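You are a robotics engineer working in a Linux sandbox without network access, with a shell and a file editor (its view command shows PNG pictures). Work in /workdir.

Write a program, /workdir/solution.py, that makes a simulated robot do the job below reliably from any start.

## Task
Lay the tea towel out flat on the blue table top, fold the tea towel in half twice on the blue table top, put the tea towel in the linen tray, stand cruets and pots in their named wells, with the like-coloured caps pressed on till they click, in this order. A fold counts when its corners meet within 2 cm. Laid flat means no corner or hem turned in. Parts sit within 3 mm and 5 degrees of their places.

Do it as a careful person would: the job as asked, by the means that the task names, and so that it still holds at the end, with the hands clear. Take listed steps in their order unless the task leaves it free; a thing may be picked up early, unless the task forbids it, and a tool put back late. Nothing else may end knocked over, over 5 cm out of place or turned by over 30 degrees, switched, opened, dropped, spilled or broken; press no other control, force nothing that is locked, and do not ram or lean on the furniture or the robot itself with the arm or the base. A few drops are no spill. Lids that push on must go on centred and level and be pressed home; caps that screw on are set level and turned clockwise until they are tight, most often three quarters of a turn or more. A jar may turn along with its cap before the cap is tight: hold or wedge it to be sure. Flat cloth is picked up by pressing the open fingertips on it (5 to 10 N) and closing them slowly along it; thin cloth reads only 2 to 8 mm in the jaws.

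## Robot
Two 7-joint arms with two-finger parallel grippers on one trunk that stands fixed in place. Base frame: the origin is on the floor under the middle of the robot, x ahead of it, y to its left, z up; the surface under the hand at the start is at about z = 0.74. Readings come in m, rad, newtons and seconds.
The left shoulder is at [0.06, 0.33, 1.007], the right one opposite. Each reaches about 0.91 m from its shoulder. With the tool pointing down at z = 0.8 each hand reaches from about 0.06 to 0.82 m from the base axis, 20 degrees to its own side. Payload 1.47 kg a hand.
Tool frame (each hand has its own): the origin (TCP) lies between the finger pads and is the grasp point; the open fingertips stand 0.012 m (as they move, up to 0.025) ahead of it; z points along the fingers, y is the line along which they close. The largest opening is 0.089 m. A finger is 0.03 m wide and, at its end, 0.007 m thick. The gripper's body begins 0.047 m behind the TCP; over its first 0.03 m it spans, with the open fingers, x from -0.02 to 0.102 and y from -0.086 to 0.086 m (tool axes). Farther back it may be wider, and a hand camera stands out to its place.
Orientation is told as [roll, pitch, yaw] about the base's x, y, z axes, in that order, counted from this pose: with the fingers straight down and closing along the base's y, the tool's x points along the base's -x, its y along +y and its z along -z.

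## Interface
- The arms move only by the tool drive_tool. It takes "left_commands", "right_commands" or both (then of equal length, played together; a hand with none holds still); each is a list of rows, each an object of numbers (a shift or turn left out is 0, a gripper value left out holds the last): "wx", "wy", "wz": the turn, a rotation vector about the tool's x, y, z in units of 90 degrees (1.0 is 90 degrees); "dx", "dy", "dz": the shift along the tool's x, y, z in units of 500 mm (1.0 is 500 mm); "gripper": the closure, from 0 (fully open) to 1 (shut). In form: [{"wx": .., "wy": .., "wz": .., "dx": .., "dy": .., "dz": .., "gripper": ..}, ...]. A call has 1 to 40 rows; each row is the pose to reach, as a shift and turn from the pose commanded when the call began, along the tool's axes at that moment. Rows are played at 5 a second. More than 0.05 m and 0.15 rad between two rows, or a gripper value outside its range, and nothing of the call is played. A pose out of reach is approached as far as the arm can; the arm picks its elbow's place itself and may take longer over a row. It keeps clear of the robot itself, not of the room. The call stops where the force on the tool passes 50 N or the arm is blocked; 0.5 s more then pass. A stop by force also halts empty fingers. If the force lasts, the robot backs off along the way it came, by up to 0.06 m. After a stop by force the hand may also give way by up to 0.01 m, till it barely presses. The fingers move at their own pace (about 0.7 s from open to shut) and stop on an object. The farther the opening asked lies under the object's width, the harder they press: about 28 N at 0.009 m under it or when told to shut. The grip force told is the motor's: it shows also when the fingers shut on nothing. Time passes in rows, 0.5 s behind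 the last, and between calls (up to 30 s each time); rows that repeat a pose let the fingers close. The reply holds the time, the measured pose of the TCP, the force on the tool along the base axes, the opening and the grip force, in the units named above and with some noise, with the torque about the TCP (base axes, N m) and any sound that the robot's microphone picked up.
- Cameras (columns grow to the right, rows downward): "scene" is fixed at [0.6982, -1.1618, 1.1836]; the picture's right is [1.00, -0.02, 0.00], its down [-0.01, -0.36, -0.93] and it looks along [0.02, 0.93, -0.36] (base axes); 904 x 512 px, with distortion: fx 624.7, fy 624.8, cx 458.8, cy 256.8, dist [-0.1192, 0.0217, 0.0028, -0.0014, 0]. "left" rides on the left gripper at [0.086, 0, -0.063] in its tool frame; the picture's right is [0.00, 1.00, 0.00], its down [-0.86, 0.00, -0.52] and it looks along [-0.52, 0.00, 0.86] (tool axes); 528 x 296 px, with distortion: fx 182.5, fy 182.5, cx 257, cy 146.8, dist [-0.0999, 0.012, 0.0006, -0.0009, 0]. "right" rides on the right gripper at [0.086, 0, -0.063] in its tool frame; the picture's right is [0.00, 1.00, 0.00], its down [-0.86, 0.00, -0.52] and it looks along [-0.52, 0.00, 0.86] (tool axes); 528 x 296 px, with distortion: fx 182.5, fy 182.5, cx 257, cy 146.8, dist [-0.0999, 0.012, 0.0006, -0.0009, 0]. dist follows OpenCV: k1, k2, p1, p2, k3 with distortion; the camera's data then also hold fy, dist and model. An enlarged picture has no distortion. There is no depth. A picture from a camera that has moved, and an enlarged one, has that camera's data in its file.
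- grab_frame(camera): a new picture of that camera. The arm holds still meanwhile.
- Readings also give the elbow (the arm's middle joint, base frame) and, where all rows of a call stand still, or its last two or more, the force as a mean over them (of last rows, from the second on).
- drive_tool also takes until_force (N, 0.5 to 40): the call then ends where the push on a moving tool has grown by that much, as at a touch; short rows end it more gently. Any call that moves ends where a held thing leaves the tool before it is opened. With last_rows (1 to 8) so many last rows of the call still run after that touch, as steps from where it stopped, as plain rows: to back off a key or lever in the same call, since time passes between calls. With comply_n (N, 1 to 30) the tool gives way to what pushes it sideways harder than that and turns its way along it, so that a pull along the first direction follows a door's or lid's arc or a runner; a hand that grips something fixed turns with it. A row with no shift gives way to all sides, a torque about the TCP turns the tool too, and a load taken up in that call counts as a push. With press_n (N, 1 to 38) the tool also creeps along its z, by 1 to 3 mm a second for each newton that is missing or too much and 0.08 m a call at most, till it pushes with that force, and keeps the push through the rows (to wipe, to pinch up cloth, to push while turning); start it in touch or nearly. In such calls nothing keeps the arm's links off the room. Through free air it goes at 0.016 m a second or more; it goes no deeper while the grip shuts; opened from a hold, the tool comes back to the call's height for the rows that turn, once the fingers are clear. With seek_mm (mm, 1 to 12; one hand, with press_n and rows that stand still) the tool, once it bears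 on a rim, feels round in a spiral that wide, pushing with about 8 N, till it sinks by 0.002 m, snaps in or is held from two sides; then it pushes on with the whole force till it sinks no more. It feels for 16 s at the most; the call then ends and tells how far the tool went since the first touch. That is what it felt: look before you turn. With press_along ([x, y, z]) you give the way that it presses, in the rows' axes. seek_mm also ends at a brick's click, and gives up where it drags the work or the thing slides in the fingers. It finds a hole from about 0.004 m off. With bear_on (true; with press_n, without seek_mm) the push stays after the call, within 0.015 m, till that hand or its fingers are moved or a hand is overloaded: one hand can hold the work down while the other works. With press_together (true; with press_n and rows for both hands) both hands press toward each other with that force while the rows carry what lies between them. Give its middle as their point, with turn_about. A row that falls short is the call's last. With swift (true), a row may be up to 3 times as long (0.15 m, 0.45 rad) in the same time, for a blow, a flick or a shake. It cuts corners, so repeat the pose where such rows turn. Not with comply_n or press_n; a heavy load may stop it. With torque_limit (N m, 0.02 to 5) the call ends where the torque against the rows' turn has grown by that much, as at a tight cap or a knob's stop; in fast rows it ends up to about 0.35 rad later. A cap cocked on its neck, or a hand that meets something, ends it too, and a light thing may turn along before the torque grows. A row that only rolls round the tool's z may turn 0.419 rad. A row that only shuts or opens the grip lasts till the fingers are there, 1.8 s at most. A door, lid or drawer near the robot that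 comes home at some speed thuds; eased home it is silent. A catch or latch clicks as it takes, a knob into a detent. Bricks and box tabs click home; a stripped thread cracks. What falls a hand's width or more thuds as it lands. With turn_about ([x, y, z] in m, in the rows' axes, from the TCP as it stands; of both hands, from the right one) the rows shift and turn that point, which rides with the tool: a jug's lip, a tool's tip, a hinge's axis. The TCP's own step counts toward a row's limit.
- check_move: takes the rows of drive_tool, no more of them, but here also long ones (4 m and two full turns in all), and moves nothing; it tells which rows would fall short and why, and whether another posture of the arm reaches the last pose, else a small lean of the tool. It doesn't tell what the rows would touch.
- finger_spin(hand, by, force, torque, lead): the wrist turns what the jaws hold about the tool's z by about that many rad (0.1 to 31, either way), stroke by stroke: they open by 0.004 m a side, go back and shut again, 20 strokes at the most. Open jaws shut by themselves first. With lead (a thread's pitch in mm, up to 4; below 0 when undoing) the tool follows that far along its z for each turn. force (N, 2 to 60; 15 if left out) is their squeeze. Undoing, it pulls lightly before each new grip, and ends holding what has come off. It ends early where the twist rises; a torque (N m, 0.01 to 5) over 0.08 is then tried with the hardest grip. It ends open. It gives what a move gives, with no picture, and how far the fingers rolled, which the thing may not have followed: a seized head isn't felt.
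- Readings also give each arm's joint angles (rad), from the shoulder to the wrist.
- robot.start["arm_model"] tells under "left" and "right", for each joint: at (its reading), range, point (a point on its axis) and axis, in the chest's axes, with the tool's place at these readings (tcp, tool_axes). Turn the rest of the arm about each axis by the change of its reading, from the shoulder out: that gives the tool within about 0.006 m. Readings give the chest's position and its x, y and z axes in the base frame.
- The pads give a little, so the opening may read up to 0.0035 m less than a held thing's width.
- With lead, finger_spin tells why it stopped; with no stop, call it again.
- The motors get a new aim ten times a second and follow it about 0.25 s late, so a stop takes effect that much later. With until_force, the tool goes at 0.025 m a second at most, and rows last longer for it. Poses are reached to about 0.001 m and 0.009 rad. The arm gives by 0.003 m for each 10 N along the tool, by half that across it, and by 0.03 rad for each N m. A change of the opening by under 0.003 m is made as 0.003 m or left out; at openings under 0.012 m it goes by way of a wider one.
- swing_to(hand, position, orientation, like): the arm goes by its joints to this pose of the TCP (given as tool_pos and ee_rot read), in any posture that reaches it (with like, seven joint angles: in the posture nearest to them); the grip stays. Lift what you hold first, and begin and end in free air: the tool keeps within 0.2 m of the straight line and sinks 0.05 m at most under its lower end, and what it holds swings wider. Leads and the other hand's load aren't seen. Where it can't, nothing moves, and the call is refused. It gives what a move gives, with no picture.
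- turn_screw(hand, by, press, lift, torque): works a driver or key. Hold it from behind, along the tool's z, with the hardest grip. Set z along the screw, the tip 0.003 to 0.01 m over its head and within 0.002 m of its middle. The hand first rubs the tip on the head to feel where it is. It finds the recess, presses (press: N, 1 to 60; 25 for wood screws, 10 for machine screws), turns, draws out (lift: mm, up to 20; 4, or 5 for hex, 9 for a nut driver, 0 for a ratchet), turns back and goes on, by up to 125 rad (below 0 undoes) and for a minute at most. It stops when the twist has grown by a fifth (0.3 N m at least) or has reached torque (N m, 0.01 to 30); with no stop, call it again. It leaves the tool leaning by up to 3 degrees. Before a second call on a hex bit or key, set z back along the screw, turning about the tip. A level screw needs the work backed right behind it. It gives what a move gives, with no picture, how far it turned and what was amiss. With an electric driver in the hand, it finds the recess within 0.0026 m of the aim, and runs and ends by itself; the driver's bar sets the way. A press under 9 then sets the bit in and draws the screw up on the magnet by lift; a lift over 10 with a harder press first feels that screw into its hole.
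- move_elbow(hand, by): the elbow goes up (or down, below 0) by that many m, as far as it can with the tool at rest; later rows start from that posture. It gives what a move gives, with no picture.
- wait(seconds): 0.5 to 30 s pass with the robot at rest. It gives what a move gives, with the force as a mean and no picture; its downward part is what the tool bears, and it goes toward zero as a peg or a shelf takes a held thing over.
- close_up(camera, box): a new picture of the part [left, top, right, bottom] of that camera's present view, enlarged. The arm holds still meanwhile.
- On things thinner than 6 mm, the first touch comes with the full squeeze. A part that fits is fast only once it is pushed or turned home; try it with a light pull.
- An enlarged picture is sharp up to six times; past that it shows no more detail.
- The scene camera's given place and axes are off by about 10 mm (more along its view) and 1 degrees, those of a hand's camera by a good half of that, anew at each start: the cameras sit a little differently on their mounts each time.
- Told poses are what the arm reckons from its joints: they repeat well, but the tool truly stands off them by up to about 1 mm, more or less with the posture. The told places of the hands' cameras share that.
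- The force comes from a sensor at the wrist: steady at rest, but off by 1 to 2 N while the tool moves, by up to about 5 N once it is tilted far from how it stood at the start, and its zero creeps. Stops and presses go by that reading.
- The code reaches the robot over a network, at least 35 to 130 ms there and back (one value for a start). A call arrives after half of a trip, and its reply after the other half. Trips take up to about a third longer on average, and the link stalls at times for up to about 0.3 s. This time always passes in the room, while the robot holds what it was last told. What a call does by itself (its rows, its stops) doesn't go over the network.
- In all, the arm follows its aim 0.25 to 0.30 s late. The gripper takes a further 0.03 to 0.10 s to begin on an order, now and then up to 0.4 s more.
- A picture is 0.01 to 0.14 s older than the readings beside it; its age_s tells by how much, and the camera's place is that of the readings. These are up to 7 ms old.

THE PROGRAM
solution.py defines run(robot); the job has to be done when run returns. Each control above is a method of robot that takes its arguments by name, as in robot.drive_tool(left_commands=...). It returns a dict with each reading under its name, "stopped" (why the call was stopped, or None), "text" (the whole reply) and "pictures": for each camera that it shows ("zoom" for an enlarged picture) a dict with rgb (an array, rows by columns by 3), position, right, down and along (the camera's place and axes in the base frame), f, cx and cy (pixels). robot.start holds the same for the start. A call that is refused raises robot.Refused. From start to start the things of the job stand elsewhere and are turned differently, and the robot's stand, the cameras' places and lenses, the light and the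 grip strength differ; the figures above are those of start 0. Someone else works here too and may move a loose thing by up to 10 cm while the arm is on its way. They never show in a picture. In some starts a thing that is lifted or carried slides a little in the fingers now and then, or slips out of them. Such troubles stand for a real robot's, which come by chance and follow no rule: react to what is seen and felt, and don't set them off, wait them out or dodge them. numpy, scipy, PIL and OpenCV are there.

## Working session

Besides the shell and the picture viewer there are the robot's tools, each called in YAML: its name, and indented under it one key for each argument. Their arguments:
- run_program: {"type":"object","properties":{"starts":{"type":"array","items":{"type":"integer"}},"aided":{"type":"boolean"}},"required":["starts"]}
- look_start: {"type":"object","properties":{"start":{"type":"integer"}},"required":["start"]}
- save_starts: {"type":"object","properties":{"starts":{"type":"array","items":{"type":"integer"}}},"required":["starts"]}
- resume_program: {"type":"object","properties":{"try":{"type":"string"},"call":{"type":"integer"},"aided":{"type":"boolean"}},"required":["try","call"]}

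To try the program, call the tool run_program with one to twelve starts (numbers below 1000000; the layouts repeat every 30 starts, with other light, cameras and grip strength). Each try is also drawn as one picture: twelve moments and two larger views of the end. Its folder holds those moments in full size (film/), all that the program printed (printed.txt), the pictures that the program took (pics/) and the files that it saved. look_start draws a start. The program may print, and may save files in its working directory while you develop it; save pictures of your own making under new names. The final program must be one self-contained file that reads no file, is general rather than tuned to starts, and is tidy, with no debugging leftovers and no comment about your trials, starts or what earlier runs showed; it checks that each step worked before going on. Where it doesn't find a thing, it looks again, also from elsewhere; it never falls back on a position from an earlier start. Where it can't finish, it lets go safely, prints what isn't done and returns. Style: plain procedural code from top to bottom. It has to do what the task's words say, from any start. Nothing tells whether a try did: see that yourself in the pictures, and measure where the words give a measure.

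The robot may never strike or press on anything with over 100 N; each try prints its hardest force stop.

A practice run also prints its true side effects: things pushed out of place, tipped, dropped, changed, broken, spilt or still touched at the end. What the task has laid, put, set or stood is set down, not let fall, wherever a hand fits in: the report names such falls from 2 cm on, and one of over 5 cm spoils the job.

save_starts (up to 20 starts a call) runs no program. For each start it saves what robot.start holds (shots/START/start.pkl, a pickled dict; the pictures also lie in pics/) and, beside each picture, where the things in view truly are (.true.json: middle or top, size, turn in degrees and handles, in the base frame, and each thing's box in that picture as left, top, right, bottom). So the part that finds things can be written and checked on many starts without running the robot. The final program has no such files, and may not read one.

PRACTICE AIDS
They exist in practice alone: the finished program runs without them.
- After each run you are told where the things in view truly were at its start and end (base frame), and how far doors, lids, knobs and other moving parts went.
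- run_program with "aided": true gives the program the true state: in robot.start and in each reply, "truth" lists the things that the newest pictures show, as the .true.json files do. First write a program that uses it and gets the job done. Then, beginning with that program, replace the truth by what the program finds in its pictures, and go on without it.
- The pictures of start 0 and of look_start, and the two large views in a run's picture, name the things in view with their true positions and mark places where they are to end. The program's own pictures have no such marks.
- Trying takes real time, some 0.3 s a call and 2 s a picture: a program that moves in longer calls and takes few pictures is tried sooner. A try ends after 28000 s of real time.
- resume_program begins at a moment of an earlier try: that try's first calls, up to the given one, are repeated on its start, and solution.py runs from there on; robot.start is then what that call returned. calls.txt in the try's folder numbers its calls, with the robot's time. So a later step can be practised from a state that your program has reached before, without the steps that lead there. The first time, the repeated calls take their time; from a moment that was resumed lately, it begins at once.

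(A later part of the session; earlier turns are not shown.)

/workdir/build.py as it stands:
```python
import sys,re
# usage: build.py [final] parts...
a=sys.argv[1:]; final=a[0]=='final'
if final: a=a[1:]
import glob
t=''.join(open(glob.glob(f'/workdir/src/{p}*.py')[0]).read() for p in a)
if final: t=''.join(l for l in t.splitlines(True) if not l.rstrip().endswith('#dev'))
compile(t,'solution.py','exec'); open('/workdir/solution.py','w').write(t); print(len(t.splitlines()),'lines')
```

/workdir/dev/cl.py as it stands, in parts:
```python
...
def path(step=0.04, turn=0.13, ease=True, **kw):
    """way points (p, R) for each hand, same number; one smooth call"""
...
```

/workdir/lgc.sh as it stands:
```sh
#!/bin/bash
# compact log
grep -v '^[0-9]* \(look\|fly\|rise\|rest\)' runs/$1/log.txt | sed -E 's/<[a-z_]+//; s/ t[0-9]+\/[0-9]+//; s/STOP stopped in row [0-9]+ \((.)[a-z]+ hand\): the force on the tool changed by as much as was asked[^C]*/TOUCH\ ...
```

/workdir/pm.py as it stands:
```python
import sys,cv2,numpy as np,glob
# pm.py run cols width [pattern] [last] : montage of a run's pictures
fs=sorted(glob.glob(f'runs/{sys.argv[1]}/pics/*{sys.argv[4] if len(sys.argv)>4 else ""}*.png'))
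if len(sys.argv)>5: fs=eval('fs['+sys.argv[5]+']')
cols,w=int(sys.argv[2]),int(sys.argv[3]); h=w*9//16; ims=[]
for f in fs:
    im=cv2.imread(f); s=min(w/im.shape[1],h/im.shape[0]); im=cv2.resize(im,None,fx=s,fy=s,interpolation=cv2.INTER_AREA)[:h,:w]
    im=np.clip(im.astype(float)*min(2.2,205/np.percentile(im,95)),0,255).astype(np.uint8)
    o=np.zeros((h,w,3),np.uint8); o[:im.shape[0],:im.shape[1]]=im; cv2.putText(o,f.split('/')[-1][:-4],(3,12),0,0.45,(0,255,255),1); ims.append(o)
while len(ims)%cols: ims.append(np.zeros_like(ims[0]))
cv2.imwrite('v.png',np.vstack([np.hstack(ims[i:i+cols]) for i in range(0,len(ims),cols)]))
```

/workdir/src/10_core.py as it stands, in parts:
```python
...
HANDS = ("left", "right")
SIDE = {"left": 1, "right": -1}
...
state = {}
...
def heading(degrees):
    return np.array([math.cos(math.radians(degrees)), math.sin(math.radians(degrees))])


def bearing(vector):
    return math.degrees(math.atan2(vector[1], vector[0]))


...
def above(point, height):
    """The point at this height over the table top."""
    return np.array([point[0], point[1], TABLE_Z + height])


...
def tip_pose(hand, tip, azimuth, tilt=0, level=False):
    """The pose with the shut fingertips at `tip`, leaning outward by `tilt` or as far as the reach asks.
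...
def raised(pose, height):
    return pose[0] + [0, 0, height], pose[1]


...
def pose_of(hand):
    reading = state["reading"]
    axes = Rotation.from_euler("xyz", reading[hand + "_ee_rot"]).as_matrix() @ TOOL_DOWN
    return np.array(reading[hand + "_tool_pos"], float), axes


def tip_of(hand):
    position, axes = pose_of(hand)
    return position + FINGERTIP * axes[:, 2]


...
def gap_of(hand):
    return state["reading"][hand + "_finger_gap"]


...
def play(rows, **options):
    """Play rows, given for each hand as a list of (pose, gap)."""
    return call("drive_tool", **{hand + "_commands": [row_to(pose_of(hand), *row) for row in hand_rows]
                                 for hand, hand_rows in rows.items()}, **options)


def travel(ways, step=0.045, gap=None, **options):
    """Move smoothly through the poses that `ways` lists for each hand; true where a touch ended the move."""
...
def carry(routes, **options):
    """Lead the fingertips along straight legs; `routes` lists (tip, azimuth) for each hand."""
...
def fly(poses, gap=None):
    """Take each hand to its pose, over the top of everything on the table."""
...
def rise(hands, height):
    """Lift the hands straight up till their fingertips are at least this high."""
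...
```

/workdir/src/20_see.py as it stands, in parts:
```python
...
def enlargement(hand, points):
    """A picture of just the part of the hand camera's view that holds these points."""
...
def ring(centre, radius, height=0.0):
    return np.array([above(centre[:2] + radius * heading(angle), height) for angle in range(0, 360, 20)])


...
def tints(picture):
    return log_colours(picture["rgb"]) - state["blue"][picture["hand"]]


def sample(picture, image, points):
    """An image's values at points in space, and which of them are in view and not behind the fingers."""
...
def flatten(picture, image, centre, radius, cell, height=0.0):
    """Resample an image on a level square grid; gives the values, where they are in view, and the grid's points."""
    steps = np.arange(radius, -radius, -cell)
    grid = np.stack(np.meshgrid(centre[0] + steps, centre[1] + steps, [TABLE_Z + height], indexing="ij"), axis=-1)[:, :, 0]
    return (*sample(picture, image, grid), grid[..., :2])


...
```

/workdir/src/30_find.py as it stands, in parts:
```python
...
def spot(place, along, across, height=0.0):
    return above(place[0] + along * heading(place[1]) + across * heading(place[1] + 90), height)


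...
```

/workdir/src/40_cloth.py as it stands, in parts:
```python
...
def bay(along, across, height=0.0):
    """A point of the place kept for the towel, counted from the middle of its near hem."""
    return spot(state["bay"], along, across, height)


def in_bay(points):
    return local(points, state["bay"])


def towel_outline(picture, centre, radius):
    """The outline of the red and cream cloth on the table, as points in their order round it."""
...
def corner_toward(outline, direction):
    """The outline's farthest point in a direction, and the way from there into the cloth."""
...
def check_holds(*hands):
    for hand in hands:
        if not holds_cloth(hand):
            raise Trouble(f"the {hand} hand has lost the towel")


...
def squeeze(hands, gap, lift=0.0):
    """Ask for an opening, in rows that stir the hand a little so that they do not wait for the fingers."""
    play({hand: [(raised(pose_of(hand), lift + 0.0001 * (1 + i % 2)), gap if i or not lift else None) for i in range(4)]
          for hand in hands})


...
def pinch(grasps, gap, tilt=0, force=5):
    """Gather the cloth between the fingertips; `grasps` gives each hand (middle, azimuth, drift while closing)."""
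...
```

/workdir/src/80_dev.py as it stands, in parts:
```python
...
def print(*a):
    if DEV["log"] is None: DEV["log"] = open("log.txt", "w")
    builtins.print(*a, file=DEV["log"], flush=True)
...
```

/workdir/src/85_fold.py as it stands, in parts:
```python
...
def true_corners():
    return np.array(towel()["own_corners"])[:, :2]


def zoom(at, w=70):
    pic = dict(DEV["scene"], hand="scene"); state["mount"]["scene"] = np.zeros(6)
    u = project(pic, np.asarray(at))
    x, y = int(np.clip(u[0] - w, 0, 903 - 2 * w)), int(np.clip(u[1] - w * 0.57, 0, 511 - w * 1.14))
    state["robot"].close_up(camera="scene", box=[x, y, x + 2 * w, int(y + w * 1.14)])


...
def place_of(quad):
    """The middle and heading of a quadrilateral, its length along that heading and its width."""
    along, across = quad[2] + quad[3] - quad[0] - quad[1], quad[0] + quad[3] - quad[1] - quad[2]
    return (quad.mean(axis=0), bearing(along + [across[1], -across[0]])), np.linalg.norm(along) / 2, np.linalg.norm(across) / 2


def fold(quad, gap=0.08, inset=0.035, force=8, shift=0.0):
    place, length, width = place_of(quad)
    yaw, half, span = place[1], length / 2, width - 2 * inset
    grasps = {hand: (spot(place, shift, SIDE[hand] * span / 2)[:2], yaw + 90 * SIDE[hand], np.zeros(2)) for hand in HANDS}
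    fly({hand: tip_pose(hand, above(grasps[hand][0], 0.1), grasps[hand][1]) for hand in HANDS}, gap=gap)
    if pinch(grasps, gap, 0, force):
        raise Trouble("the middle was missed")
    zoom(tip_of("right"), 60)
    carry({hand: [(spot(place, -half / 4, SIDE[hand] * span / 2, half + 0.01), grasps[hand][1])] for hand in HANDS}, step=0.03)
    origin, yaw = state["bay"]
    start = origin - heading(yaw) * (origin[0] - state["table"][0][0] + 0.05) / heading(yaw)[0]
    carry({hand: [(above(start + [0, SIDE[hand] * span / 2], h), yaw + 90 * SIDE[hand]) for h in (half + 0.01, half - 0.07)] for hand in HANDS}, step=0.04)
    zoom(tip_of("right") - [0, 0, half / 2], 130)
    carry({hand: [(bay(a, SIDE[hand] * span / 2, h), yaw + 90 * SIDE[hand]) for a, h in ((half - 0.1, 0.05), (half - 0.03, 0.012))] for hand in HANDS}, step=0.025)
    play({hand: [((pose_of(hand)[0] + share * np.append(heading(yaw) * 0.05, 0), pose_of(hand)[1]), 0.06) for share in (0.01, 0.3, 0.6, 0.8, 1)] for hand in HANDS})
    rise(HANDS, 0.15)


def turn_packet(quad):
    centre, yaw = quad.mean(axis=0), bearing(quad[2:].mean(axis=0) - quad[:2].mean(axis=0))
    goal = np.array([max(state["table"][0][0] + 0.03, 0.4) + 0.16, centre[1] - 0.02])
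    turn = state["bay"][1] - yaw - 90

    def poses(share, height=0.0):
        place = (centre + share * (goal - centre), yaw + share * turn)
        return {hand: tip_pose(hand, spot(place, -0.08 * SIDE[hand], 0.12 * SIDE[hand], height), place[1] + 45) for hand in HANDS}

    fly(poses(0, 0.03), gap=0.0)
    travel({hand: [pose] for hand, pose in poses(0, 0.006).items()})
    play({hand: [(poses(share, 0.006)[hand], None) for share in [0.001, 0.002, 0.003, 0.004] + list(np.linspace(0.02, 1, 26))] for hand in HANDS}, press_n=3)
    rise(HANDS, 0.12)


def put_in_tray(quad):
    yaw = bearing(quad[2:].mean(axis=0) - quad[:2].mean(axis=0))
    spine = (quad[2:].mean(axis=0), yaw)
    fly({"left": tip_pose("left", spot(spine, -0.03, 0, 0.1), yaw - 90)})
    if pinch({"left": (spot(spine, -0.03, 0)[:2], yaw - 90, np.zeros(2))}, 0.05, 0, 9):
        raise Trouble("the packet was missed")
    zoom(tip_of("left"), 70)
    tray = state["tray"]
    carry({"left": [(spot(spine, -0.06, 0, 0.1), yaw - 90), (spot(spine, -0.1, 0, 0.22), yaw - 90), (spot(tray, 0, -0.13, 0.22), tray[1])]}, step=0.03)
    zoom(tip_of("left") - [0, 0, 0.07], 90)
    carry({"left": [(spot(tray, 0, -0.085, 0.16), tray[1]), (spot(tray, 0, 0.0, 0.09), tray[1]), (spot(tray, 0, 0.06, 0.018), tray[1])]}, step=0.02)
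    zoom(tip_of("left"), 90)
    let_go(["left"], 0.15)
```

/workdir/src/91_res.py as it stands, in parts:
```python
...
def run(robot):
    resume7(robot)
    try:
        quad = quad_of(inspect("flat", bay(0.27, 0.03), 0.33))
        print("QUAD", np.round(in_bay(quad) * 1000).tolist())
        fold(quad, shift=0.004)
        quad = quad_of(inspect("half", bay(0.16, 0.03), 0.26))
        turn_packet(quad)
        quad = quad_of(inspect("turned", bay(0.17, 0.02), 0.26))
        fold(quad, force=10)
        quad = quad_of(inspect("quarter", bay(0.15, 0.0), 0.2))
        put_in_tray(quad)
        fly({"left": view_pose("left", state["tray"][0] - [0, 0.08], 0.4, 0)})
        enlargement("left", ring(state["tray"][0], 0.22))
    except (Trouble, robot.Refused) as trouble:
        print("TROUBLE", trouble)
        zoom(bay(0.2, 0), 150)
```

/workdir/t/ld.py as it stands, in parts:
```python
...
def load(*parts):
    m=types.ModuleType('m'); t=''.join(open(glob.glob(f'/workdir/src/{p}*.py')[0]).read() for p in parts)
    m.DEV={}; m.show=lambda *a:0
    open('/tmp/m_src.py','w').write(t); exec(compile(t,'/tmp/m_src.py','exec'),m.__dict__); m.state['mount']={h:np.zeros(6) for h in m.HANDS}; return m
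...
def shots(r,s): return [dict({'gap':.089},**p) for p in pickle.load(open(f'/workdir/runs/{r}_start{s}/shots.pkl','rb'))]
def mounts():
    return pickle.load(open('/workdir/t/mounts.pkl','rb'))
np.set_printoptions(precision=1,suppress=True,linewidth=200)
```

View /workdir/v.png

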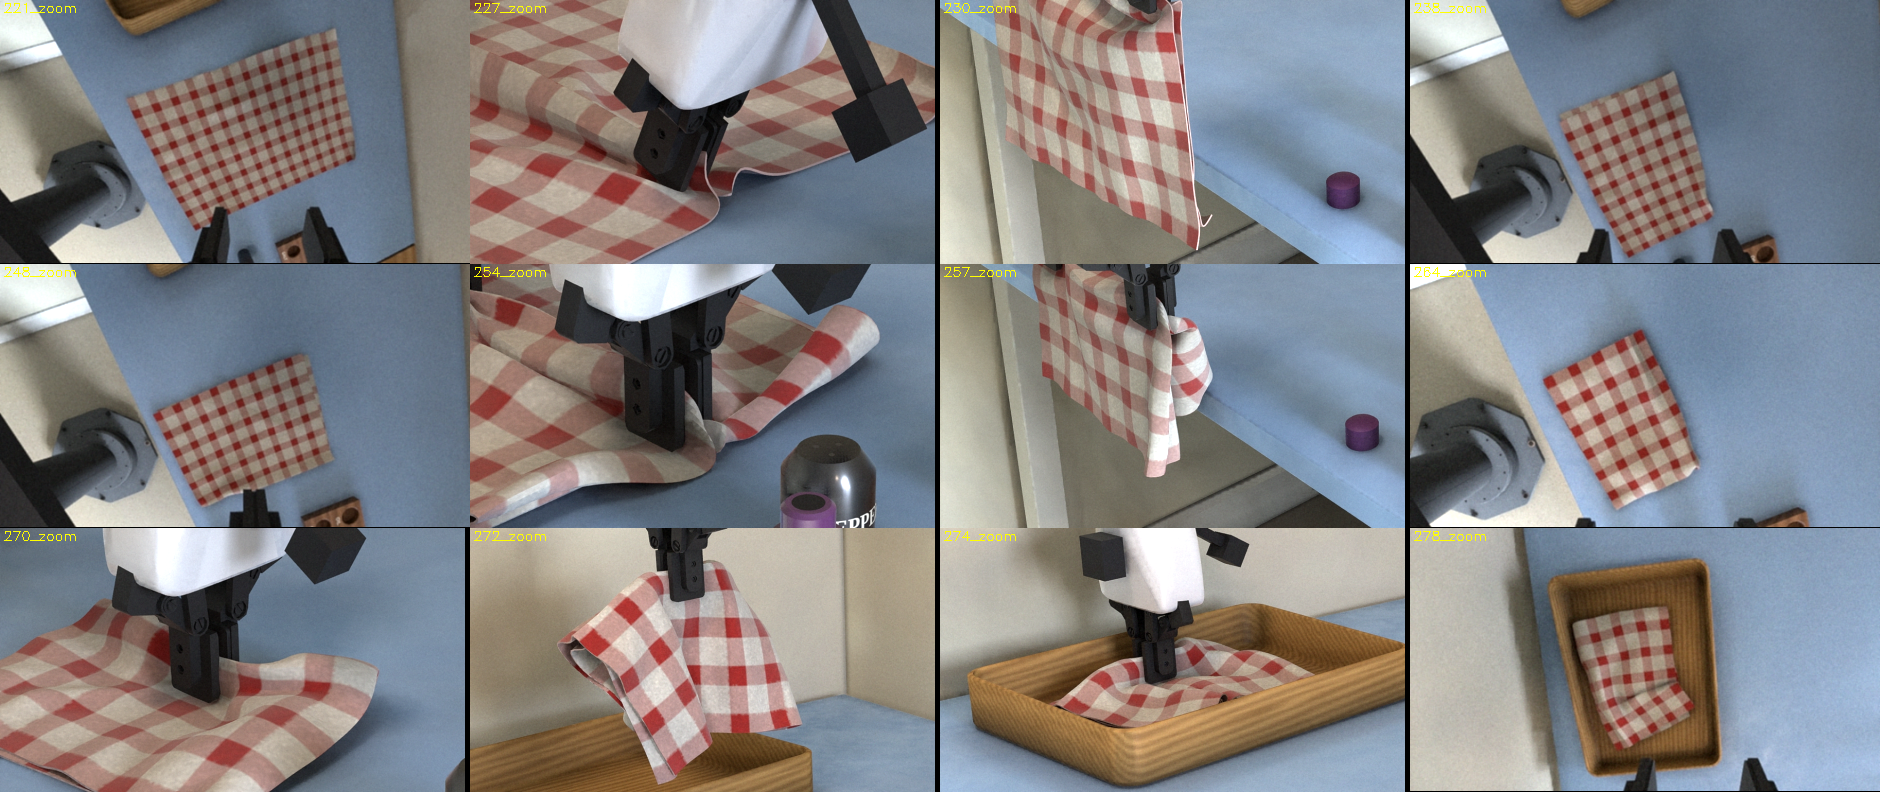

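```bash
cd /workdir; cp src/85_fold.py dev/85_fold_mid.py
python3 - <<'E'
s=open('/workdir/src/85_fold.py').read()
a=s.index('def fold('); b=s.index('def turn_packet')
s=s[:a]+'''def work_jaws(drifts, first, last, force):
    """Press the fingertips down and move the jaws slowly from one opening to another, while each hand drifts."""
    shares = [0, 0, 0] + list(np.linspace(0, 1, round(abs(last - first) / 0.006) + 1)[1:]) + [1, 1]
    rows = {}
    for hand, drift in drifts.items():
        position, axes = pose_of(hand)
        rows[hand] = [((position + share * np.append(drift, 0) + 0.0001 * (1 + i % 2) * axes[:, 0], axes),
                       first + share * (last - first) if share else None) for i, share in enumerate(shares)]
    play(rows, press_n=force, press_along=(-axes[2]).tolist())


def touch_pose(hand, point, azimuth):
    pose = tip_pose(hand, above(point, 0.002), azimuth, level=True)
    return raised(pose, 0.015 * abs(pose[1][2, 0]))


def take_edge(points, inward, azimuths, gap, force):
    """Gather the cloth's edge at these points against a finger that stays where it is."""
    poses = {hand: touch_pose(hand, point + (0.01 + gap / 2) * inward, azimuths[hand]) for hand, point in points.items()}
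    travel({hand: [raised(pose, 0.04), pose] for hand, pose in poses.items()}, gap=gap)
    work_jaws({hand: inward * gap / 2 for hand in points}, gap, 0.002, force)
    squeeze(list(points), 0.0, 0.003)
    check_holds(*points)


def put_edge(points, inward, azimuths, gap):
    poses = {hand: touch_pose(hand, point + (0.01 + gap) * inward, azimuths[hand]) for hand, point in points.items()}
    travel({hand: [raised((pose[0] + 0.02 * np.append(inward, 0), pose[1]), 0.025), raised(pose, 0.003)] for hand, pose in poses.items()}, step=0.02)
    zoom(tip_of(hand := list(points)[-1]), 60)
    work_jaws({hand: -inward * (gap + 0.008) / 2 for hand in points}, gap_of(hand), gap + 0.008, 3)
    zoom(tip_of(hand), 60)
    rise(list(points), 0.12)


def near_hem(hem, width, radius=0.07):
    """The exact place of the near hem, from a close look at each of its corners."""
    corners = []
    for hand in HANDS:
        guess = spot(hem, 0, SIDE[hand] * width / 2)
        outline = towel_outline(enlargement(hand, ring(guess, radius)), guess, radius)
        corners.append(corner_toward(outline, heading(hem[1] + 135 * SIDE[hand]))[0])
    print("HEM", np.round(in_bay(np.array(corners)) * 1000).tolist())
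    return np.mean(corners, axis=0), bearing(corners[0] - corners[1]) - 90


def fold(quad, gap=0.05, inset=0.035, force=6):
    place, length, width = place_of(quad)
    half, span, hem = length / 2, width - 2 * inset, (quad[:2].mean(axis=0), place[1])

    def grip(hem):
        return ({hand: spot(hem, 0, SIDE[hand] * span / 2)[:2] for hand in HANDS}, heading(hem[1]), {hand: hem[1] + 90 * SIDE[hand] for hand in HANDS})

    def route(place, stations):
        return {hand: [(spot(place, a, SIDE[hand] * span / 2, h), place[1] + 90 * SIDE[hand]) for a, h in stations] for hand in HANDS}

    fly({hand: tip_pose(hand, *way[0]) for hand, way in route(hem, [(0.035, 0.1)]).items()}, gap=gap)
    hem = near_hem(hem, width)
    take_edge(*grip(hem), gap, force)
    zoom(tip_of("right"), 60)
    free = length - gap - 0.01
    origin, yaw = state["bay"]
    edge = (origin - heading(yaw) * (origin[0] - state["table"][0][0]) / heading(yaw)[0], 0)
    carry({hand: route(hem, [(0.06, 0.15)])[hand] + route(edge, [(-0.05, free + 0.01), (-0.05, free - 0.08)])[hand] for hand in HANDS}, step=0.04)
    zoom(above(edge[0], 0.1), 150)
    low = half - gap - 0.03
    carry(route(state["bay"], [(0.08, low + 0.05), (0.03 + free - 0.55 * low, low), (half + 0.02, low + 0.01), (half / 2 + 0.07, low / 2 + 0.02)]), step=0.03)
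    zoom(tip_of("right") - [0, 0, 0.05], 90)
    hem = near_hem((bay(0.03, 0)[:2], yaw), width, 0.09)
    put_edge(*grip(hem), gap)


'''+s[b:]
a=s.index('def put_in_tray')
s=s[:a]+'''def put_in_tray(quad, gap=0.07):
    place, length, width = place_of(quad)
    side = spot(place, 0, width / 2)[:2]
    fly({"left": tip_pose("left", above(side, 0.1), place[1])})
    take_edge({"left": side}, heading(place[1] - 90), {"left": place[1]}, gap, 12)
    zoom(tip_of("left"), 70)
    tray = state["tray"]
    free = width - gap
    carry({"left": [(spot(place, 0, 0, 0.1), place[1]), (spot(place, 0, 0, free + 0.08), place[1]), (spot(tray, 0.09, 0, free + 0.08), tray[1] + 90), (spot(tray, 0.13, 0, free + 0.02), tray[1] + 90)]}, step=0.03)
    zoom(tip_of("left") - [0, 0, 0.09], 90)
    carry({"left": [(spot(tray, 0.06, 0, free / 2 + 0.02), tray[1] + 90)]}, step=0.02)
    put_edge({"left": spot(tray, -width / 2 - 0.005, 0)[:2]}, heading(tray[1]), {"left": tray[1] + 90}, gap)
'''
s=s.replace("raised(pose, 0.003)] for hand, pose in poses.items()}, step=0.02)","raised(pose, 0.007)] for hand, pose in poses.items()}, step=0.02)")
open('/workdir/src/85_fold.py','w').write(s)
s=open('/workdir/src/91_res.py').read()
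s=s.replace('fold(quad, shift=0.004)','fold(quad)').replace('fold(quad, force=10)','fold(quad, gap=0.065, force=10)')
open('/workdir/src/91_res.py','w').write(s)
E
python3 build.py 10 20 30 35 40 50 80 85 91
```

```text
1509 lines
```

resume_program:
  try: "023_start7"
  call: 182
  aided: true

```text
start 7: the program ran to its end; ended at 437 s after 76 calls; force stops 0; side effects: none; picture: runs/035_start7/film.png
truly, at the start (base frame, m): tea towel middle [0.634, 0.037, 0.758], its own corners [[0.765, 0.062, 0.741], [0.675, 0.086, 0.741], [0.514, -0.063, 0.777], [0.531, -0.071, 0.758]], 22% lying open; blue table top top [0.78, 0.05, 0.74], turned 90.0 degrees; linen tray top [0.695, 0.412, 0.745], turned -174.0 degrees; wooden cruet stand middle [0.734, -0.323, 0.752], turned -91.0 degrees; oil cruet middle [0.601, -0.362, 0.791], turned 176.0 degrees; vinegar cruet middle [0.496, -0.307, 0.791], turned 77.0 degrees; salt pot middle [0.538, -0.413, 0.77], turned -29.0 degrees; pepper pot middle [0.613, -0.167, 0.77], turned -3.0 degrees; green cruet cap middle [0.635, -0.446, 0.75], turned 177.0 degrees; purple cruet cap middle [0.73, -0.172, 0.75], turned 51.0 degrees; red thumb nut middle [0.57, -0.59, 0.748], turned 90.0 degrees; red thumb nut middle [0.66, -0.59, 0.748], turned 90.0 degrees; silver trough middle [0.55, -0.653, 0.748], turned -90.0 degrees
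truly, at the end (base frame, m): tea towel middle [0.709, 0.43, 0.76], its own corners [[0.646, 0.367, 0.798], [0.733, 0.422, 0.757], [0.632, 0.392, 0.746], [0.633, 0.397, 0.746]], 20% lying open; blue table top top [0.78, 0.05, 0.74], turned 90.0 degrees; linen tray top [0.695, 0.412, 0.745], turned -174.0 degrees; wooden cruet stand middle [0.734, -0.323, 0.752], turned -91.0 degrees; oil cruet middle [0.601, -0.362, 0.791], turned 176.0 degrees; vinegar cruet middle [0.486, -0.325, 0.791], turned 78.0 degrees; salt pot middle [0.538, -0.413, 0.77], turned -29.0 degrees; pepper pot middle [0.577, -0.246, 0.77], turned -2.0 degrees; green cruet cap middle [0.635, -0.446, 0.75], turned 177.0 degrees; purple cruet cap middle [0.475, -0.225, 0.75], turned 25.0 degrees; linen tray middle [0.695, 0.412, 0.765], turned -174.0 degrees; red thumb nut middle [0.57, -0.59, 0.748], turned 90.0 degrees; silver trough middle [0.55, -0.653, 0.748], turned -90.0 degrees
```

```bash
cd /workdir; ./lgc.sh 035_start7 200; python3 pm.py 035_start7 5 380 zoom 0:40
```

```text
1 resume7 C[[42,-126,2],[40,189,3],[507,192,10],[489,-117,15]] o0.98
LOOK flat [[42, -126], [40, 189], [507, 192], [489, -117]] 0.98
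QUAD [[37.0, 186.0], [41.0, -119.0], [512.0, -114.0], [511.0, 200.0]]
HEM [[41.0, 186.0], [45.0, -123.0]]
9 take_edge L[528,151,767] F[0,0,0] g49.6/0 R[532,-88,768] F[0,0,0] g49.6/0 C[[42,-126,2],[40,189,3],[507,192,10],[489,-117,15]] o0.98
10 work_jaws L[554,151,766] F[-2,0,8] g2.4/10 R[557,-86,767] F[-1,0,5] g2.4/29 C[[91,-123,1],[75,188,2],[506,192,10],[489,-117,15]] o0.90
11 squeeze L[553,151,767] F[0,-1,3] g2.4/9 R[558,-87,767] F[0,0,2] g2.4/28 C[[91,-124,1],[75,188,2],[506,192,10],[489,-117,15]] o0.90
13 fold L[378,119,1097] F[0,-1,0] g2.4/10 E[36,370,1301] J[47,-19,-11,114,-4,84,127] R[376,-118,1097] F[0,0,0] g2.4/28 C[[-88,-155,323],[-89,154,307],[-44,183,-74],[-21,-123,-77]] o0.11
15 fold L[639,119,862] F[0,0,0] g2.4/9 R[640,-120,864] F[0,0,0] g2.4/28 C[[176,-157,90],[171,154,73],[28,182,1],[13,-131,1]] o0.54
HEM [[28.0, 182.0], [18.0, -129.0]]
19 put_edge L[538,144,774] F[0,-1,0] g2.4/10 R[530,-96,773] F[0,0,0] g2.4/28 C[[63,-132,3],[81,138,5],[26,182,1],[13,-131,1]] o0.50
21 work_jaws L[510,145,766] F[1,0,3] g58.0/1 R[502,-94,764] F[0,-1,3] g58.4/0 C[[43,-126,3],[75,139,1],[20,181,1],[10,-130,1]] o0.51
LOOK half [[42, -126], [75, 139], [19, 181], [12, -131]] 0.51
30 turn_packet L[511,145,771] F[0,-1,0] g0.0/22 R[665,-97,771] F[0,0,0] g0.0/20 C[[42,-126,3],[77,139,2],[19,181,1],[11,-131,1]] o0.51
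31 turn_packet L[733,86,767] F[-1,0,3] g0.0/23 R[497,-76,767] F[1,-1,3] g0.0/20 C[[7,91,3],[276,67,3],[316,126,1],[0,120,1]] o0.50
LOOK turned [[7, 91], [276, 67], [317, 127], [0, 120]] 0.5
HEM [[3.0, 120.0], [6.0, -109.0]]
41 take_edge L[497,89,767] F[0,0,1] g65.2/0 R[499,-78,766] F[0,0,0] g65.2/0 C[[7,91,4],[276,67,3],[317,127,1],[1,120,1]] o0.50
42 work_jaws L[530,87,768] F[-2,-1,9] g4.8/9 R[532,-76,768] F[-3,0,10] g12.0/24 C[[64,91,2],[275,70,3],[317,130,1],[51,114,3]] o0.43
43 squeeze L[531,88,769] F[0,-2,5] g3.2/27 R[532,-76,768] F[0,1,5] g12.0/24 C[[65,92,2],[275,71,3],[316,132,1],[50,120,1]] o0.44
45 fold L[376,86,923] F[0,0,0] g2.8/28 R[376,-83,922] F[0,0,0] g11.6/23 C[[-90,90,149],[-76,95,-52],[-119,131,-64],[-99,113,132]] o0.10
47 fold L[600,82,815] F[0,0,0] g2.8/28 R[601,-83,817] F[0,0,0] g11.6/23 C[[135,85,41],[41,89,6],[21,148,7],[119,101,27]] o0.30
HEM [[18.0, 145.0], [-9.0, -81.0]]
51 put_edge L[542,106,775] F[0,-1,2] g2.8/28 R[522,-60,775] F[1,0,2] g11.6/24 C[[76,111,2],[38,89,7],[14,148,5],[90,116,2]] o0.27
53 work_jaws L[505,111,773] F[0,-1,0] g73.2/0 R[485,-55,774] F[0,0,0] g72.8/0 C[[47,103,17],[38,90,7],[15,148,6],[91,114,2]] o0.27
LOOK quarter [[48, 105], [38, 90], [15, 148], [91, 114]] 0.27
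62 take_edge L[546,100,768] F[0,0,0] g70.4/0 C[[44,87,26],[38,90,6],[16,149,6],[91,114,2]] o0.27
63 work_jaws L[547,66,770] F[1,2,12] g7.6/22 C[[58,54,37],[38,71,14],[23,108,12],[88,70,3]] o0.22
64 squeeze L[546,66,770] F[1,1,7] g7.6/22 C[[57,53,37],[37,70,15],[21,107,12],[87,70,3]] o0.22
66 put_in_tray L[813,423,953] F[0,0,0] g6.8/21 C[[390,406,214],[323,438,25],[364,348,150],[371,419,181]] o0.10
68 put_in_tray L[753,420,872] F[0,0,0] g6.8/20 C[[329,399,127],[326,440,21],[274,353,66],[301,414,99]] o0.14
69 put_edge L[649,406,778] F[1,0,5] g7.2/20 C[[223,380,39],[285,423,17],[187,393,6],[194,399,6]] o0.20
71 work_jaws L[608,402,768] F[0,0,1] g78.0/1 C[[201,369,50],[281,422,17],[181,393,6],[182,397,6]] o0.20
```

View /workdir/v.png

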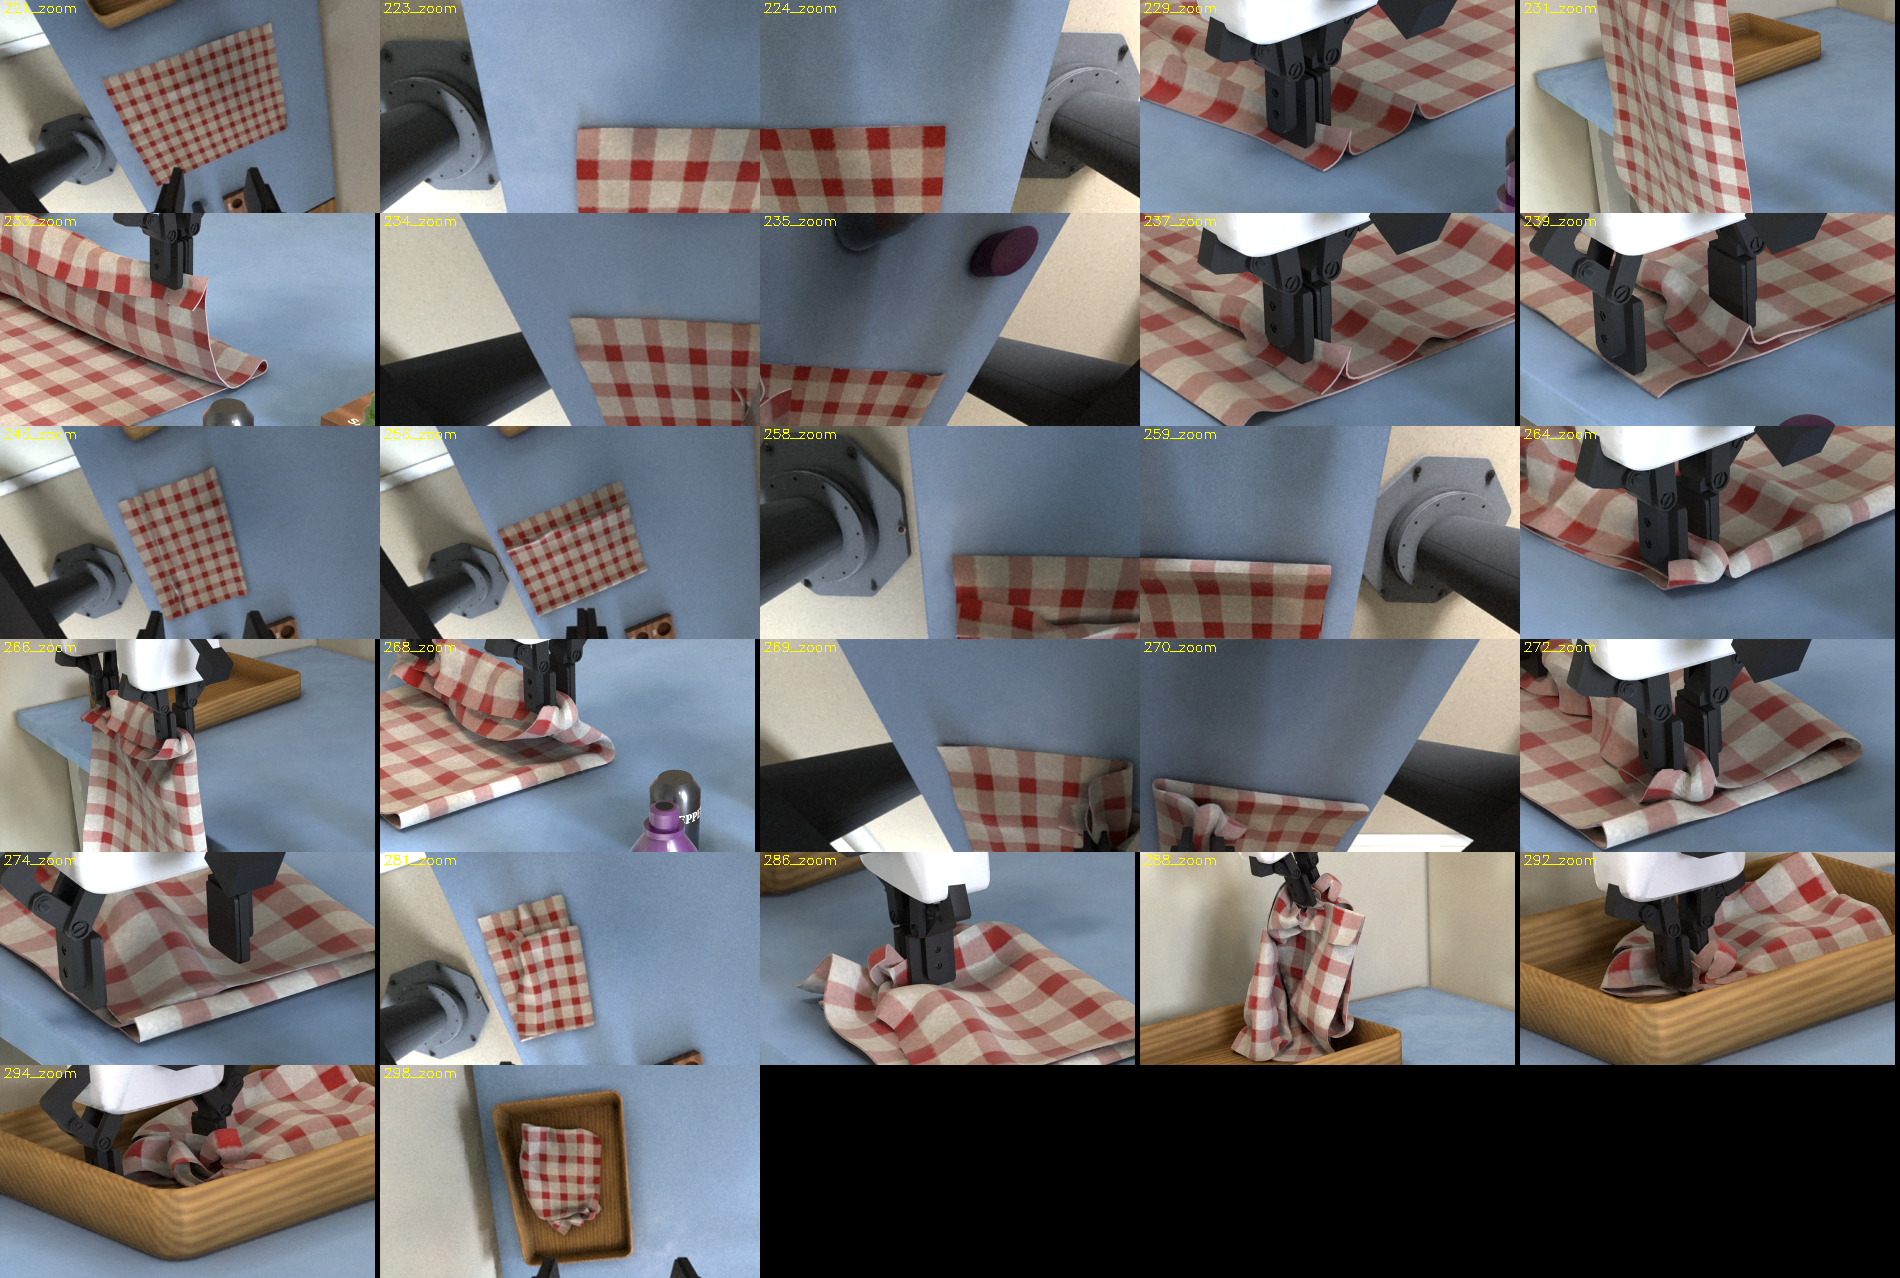

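```bash
cd /workdir; cp src/85_fold.py dev/85_fold_S.py
cat t/ld.py; cat > t/pat1.py <<'E'
import sys,pickle,numpy as np,cv2; sys.path.insert(0,'/workdir/t')
from ld import load
m=load('10','20','30','35','40','50','80','85')
S=pickle.load(open('/workdir/runs/034_start7/shots.pkl','rb'))
ims=[]
for s in S:
    m.state.update(mount=s['mount'],blue={'left':s['blue']},bay=s['bay'],table=s['table'])
    c=m.bay(0.22,0.02)
    im,seen,grid=m.flatten(s,s['rgb'],c,0.32,0.001,0.002); im=im[...,::-1].copy()
    T=next(t for t in s['truth'] if t['name']=='tea towel')
    for i,p in enumerate(T['own_corners']):
        q=(int((c[1]+.32-p[1])/.001),int((c[0]+.32-p[0])/.001)); cv2.circle(im,q,3,(0,255,255),1); cv2.putText(im,str(i),q,0,0.5,(0,255,0))
    ims.append(im[:,100:540]); print(s['tag'],s['rgb'].shape,s['position'])
    if s['tag']=='flat':
        red=m.tints(s)[...,0]
        for y in (0.15,-0.09):
            us=np.arange(0.03,0.52,0.0005)
            P=np.array([[m.bay(u,y+v,0.001) for v in np.arange(-0.02,0.02,0.002)] for u in us])
            prof=m.sample(s,red,P)[0].mean(axis=1)
            mid=cv2.GaussianBlur(prof[:,None],(0,0),40)[:,0]
            z=np.where(np.diff(np.sign(prof-mid)))[0]; print(np.round(us[z]*1000).astype(int))
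cv2.imwrite('/workdir/v.png',np.hstack(ims))
E
python3 t/pat1.py
```

```text
# load the sources as a module without touching solution.py
import glob,types,pickle,sys,numpy as np
sys.path.insert(0,'/workdir')
from lay import truth
def load(*parts):
    m=types.ModuleType('m'); t=''.join(open(glob.glob(f'/workdir/src/{p}*.py')[0]).read() for p in parts)
    m.DEV={}; m.show=lambda *a:0
    open('/tmp/m_src.py','w').write(t); exec(compile(t,'/tmp/m_src.py','exec'),m.__dict__); m.state['mount']={h:np.zeros(6) for h in m.HANDS}; return m
SETS=[('009',s) for s in (0,3,4,5,7,8,10,12,17,24,26,29)]+[('011',s) for s in range(12)]
def shots(r,s): return [dict({'gap':.089},**p) for p in pickle.load(open(f'/workdir/runs/{r}_start{s}/shots.pkl','rb'))]
def mounts():
    return pickle.load(open('/workdir/t/mounts.pkl','rb'))
np.set_printoptions(precision=1,suppress=True,linewidth=200)
flat (296, 528, 3) [0.613 0.08  1.191]
[ 37  52  76  92 116 131 155 171 196 211 235 251 275 290 314 330 354 370 393 410 434 449 472 490 504 506]
[ 41  57  79  95 120 136 159 176 200 215 239 255 279 296 319 335 358 375 397 414 437 453 476 498]
half (296, 528, 3) [0.557 0.058 1.191]
turned (296, 528, 3) [0.559 0.053 1.191]
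quarter (296, 528, 3) [0.542 0.037 1.191]
```

View /workdir/v.png

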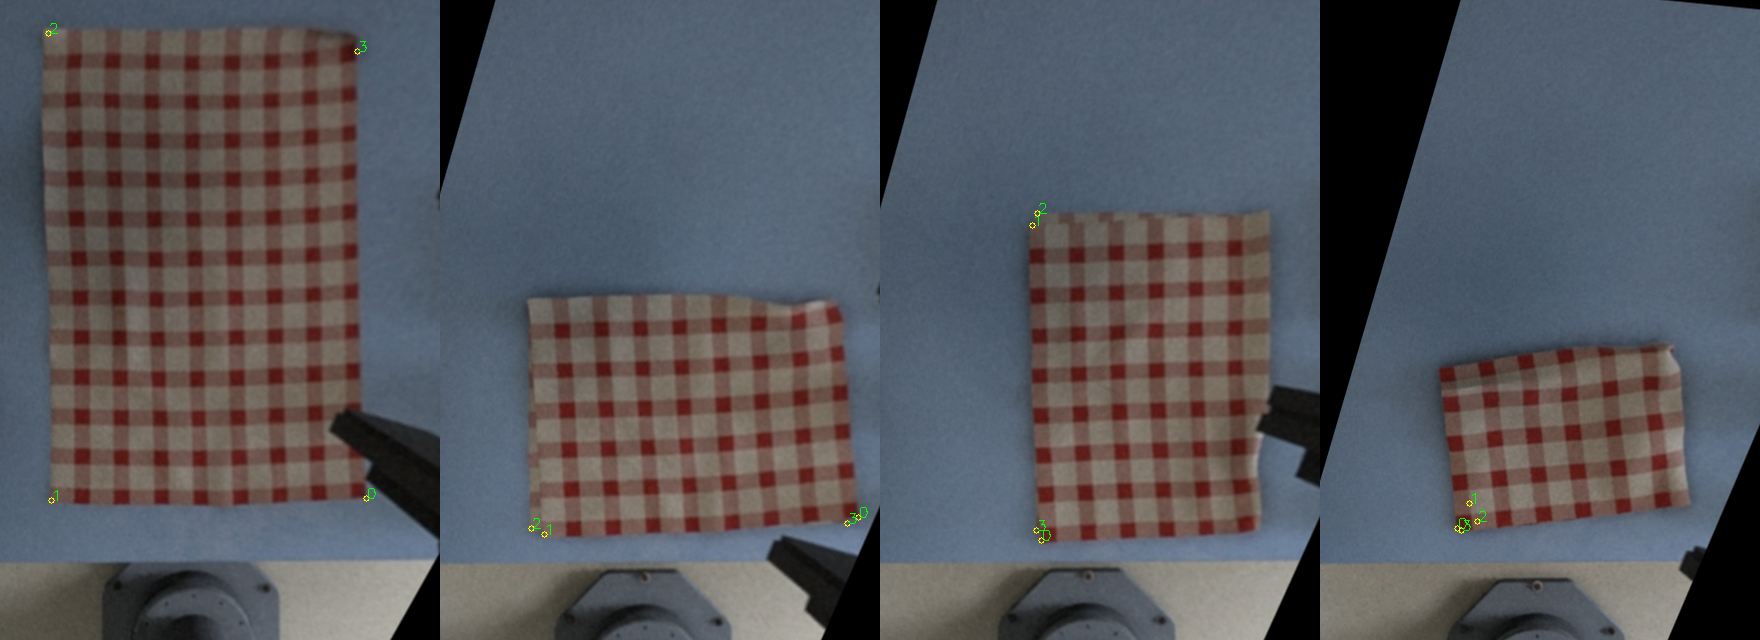

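```bash
cd /workdir; for s in 1 2 3 4 5 6 7 8 9 10 11 12; do echo "$s: $(grep -h '^span\|^BAY\|^TROUBLE' runs/023_start$s/log.txt | cut -c1-44 | sed 's/span //; s/\(0\.[0-9][0-9][0-9]\)[0-9]*/\1/g' | tr '\n' ' ')"; done; grep -h '^LOW' runs/023_start*/log.txt | head -30; python3 - <<'E'
import sys; sys.path.insert(0,'/workdir')
print(open('/workdir/t/plan1.py').read()[:1500])
E
```

```text
1: BAY (array([0.407, 0.1  ]), 0) 0.465 0.542 0.208 TROUBLE the left hand did not get where it w 
2: BAY (array([0.356, 0.   ]), 0) 0.535 0.239 TROUBLE the left hand did not get where it w 
3: BAY (array([ 0.404, -0.02 ]), 0) 0.549 0.220 TROUBLE a side corner was missed 
4: BAY (array([0.362, 0.   ]), 0) 0.558 TROUBLE the right hand did not get where it  
5: BAY (array([ 0.31, -0.05]), 0) 0.522 0.220 TROUBLE a side corner was missed 
6: BAY (array([0.31, 0.06]), 0) 0.491 0.545 0.197 TROUBLE the left hand did not get where it w 
7: BAY (array([0.452, 0.   ]), 0) 0.466 0.489 0.494 0.515 0.260 TROUBLE a side corner was missed 
8: BAY (array([0.322, 0.08 ]), 4) 0.480 0.525 TROUBLE stopped in row 10 (left hand): the h 
9: BAY (array([ 0.407, -0.1  ]), 0) 0.501 0.570 TROUBLE the left hand did not get where it w 
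10: BAY (array([ 0.404, -0.06 ]), 0) 0.506 0.562 0.235 TROUBLE a side corner was missed 
11: BAY (array([ 0.404, -0.01 ]), 0) 0.477 0.484 0.484 0.509 TROUBLE the towel's opposite corners were no 
12: BAY (array([ 0.362, -0.17 ]), 0) 0.439 0.579 TROUBLE the left hand did not get where it w 
LOW [-0.011  0.022  0.019] true [ 0.033 -0.052 -0.503]
LOW [ 0.018 -0.01   0.004] true [-0.08  -0.048 -0.472]
LOW [ 0.001 -0.01   0.006] true [ 0.065 -0.016 -0.502]
LOW [ 0.007 -0.008  0.005] true [-0.025 -0.024 -0.509]
LOW [0.011 0.062 0.   ] true [-0.009 -0.048 -0.484]
LOW [ 0.028 -0.017 -0.001] true [-0.102  0.023 -0.483]
LOW [-0.013  0.039  0.   ] true [-0.021 -0.029 -0.452]
LOW [ 0.017 -0.025 -0.009] true [-0.091 -0.005 -0.495]
LOW [-0.038 -0.011 -0.002] true [ 0.08   0.019 -0.454]
LOW [-0.013  0.008 -0.004] true [ 0.031 -0.07  -0.52 ]
LOW [-0.012 -0.007  0.002] true [ 0.034 -0.031 -0.514]
LOW [-0.013 -0.009  0.005] true [ 0.055 -0.029 -0.505]
LOW [ 0.005 -0.004  0.001] true [-0.019 -0.022 -0.509]
LOW [-0.001 -0.013  0.006] true [-0.017  0.055 -0.514]
LOW [-0.008  0.014  0.012] true [ 0.066 -0.016 -0.5  ]
LOW [0.005 0.012 0.005] true [-0.003 -0.072 -0.469]
LOW [ 0.041  0.01  -0.002] true [-0.019 -0.02  -0.454]
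LOW [ 0.006  0.004 -0.01 ] true [-0.064 -0.022 -0.486]
LOW [ 0.087  0.026 -0.025] true [-0.117  0.    -0.427]
LOW [ 0.019 -0.031 -0.014] true [-0.045  0.013 -0.442]
LOW [ 0.006 -0.019  0.011] true [ 0.072  0.021 -0.491]
LOW [-0.015 -0.027  0.024] true [ 0.009 -0.027 -0.496]
LOW [ 0.003 -0.004  0.003] true [ 0.047  0.03  -0.503]
LOW [-0.005 -0.011  0.002] true [-0.001 -0.047 -0.518]
import sys; sys.path.insert(0,'/workdir/t')
from ld import *
import time
m=load(10,20,30,35,40,50); S=m.state; m.print=lambda *a:out.append('%s:%d/%d/%d'%(a[1][:3],a[2],a[3],a[5]))
for s in range(30):
    th=truth(s); out=[]; t0=time.time()
    top=np.array(th['blue table top_top']['top'][:2]); S['table']=(top-[.345,.545],top+[.345,.545])
    for k,name in (('tray','linen tray_top'),('stand','wooden cruet stand')):
        t=th[name]; S[k]=(np.array(t.get('top',t.get('centre'))[:2]),t['yaw'])
    S['things']={name:np.array(th[name.replace(' cap',' cruet cap')]['centre'][:2]) for name in m.SHAPE}
    c=np.array(th['tea towel']['corners'])[:,:2]; S['heap']=np.concatenate([np.linspace(a,b,30) for a,b in zip(c,np.roll(c,-1,0))])
    m.plan_bay()
    def mv(name,place):
        m.plan_move(name,m.above(place,0)); S['things'][name]=place; out[-1]+='(%d)'%(m.out_of_the_way(name,place[None])[0]*1000)
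    m.move_on_table=mv
    try:
        m.make_room(); S['heap']=[]; out.append('|')
        S['wells']={'oil cruet':(-.033,.04),'vinegar cruet':(.033,.04),'salt pot':(-.033,-.03),'pepper pot':(.033,-.03)}
        for pair in (("salt pot", "pepper pot"), ("oil cruet", "vinegar cruet")):
            for name in sorted(pair, key=lambda name: -m.distance(m.well(name), m.SHOULDER["right"])):
                m.plan_move(name,m.well(name,.004)); S['things'][name]=m.well(name)[:2]
        for c,name in m.CAP_FOR.items():
            g=m.well(c,.091); k=S['things'].pop(c); m.plan_move(name,g); S
```

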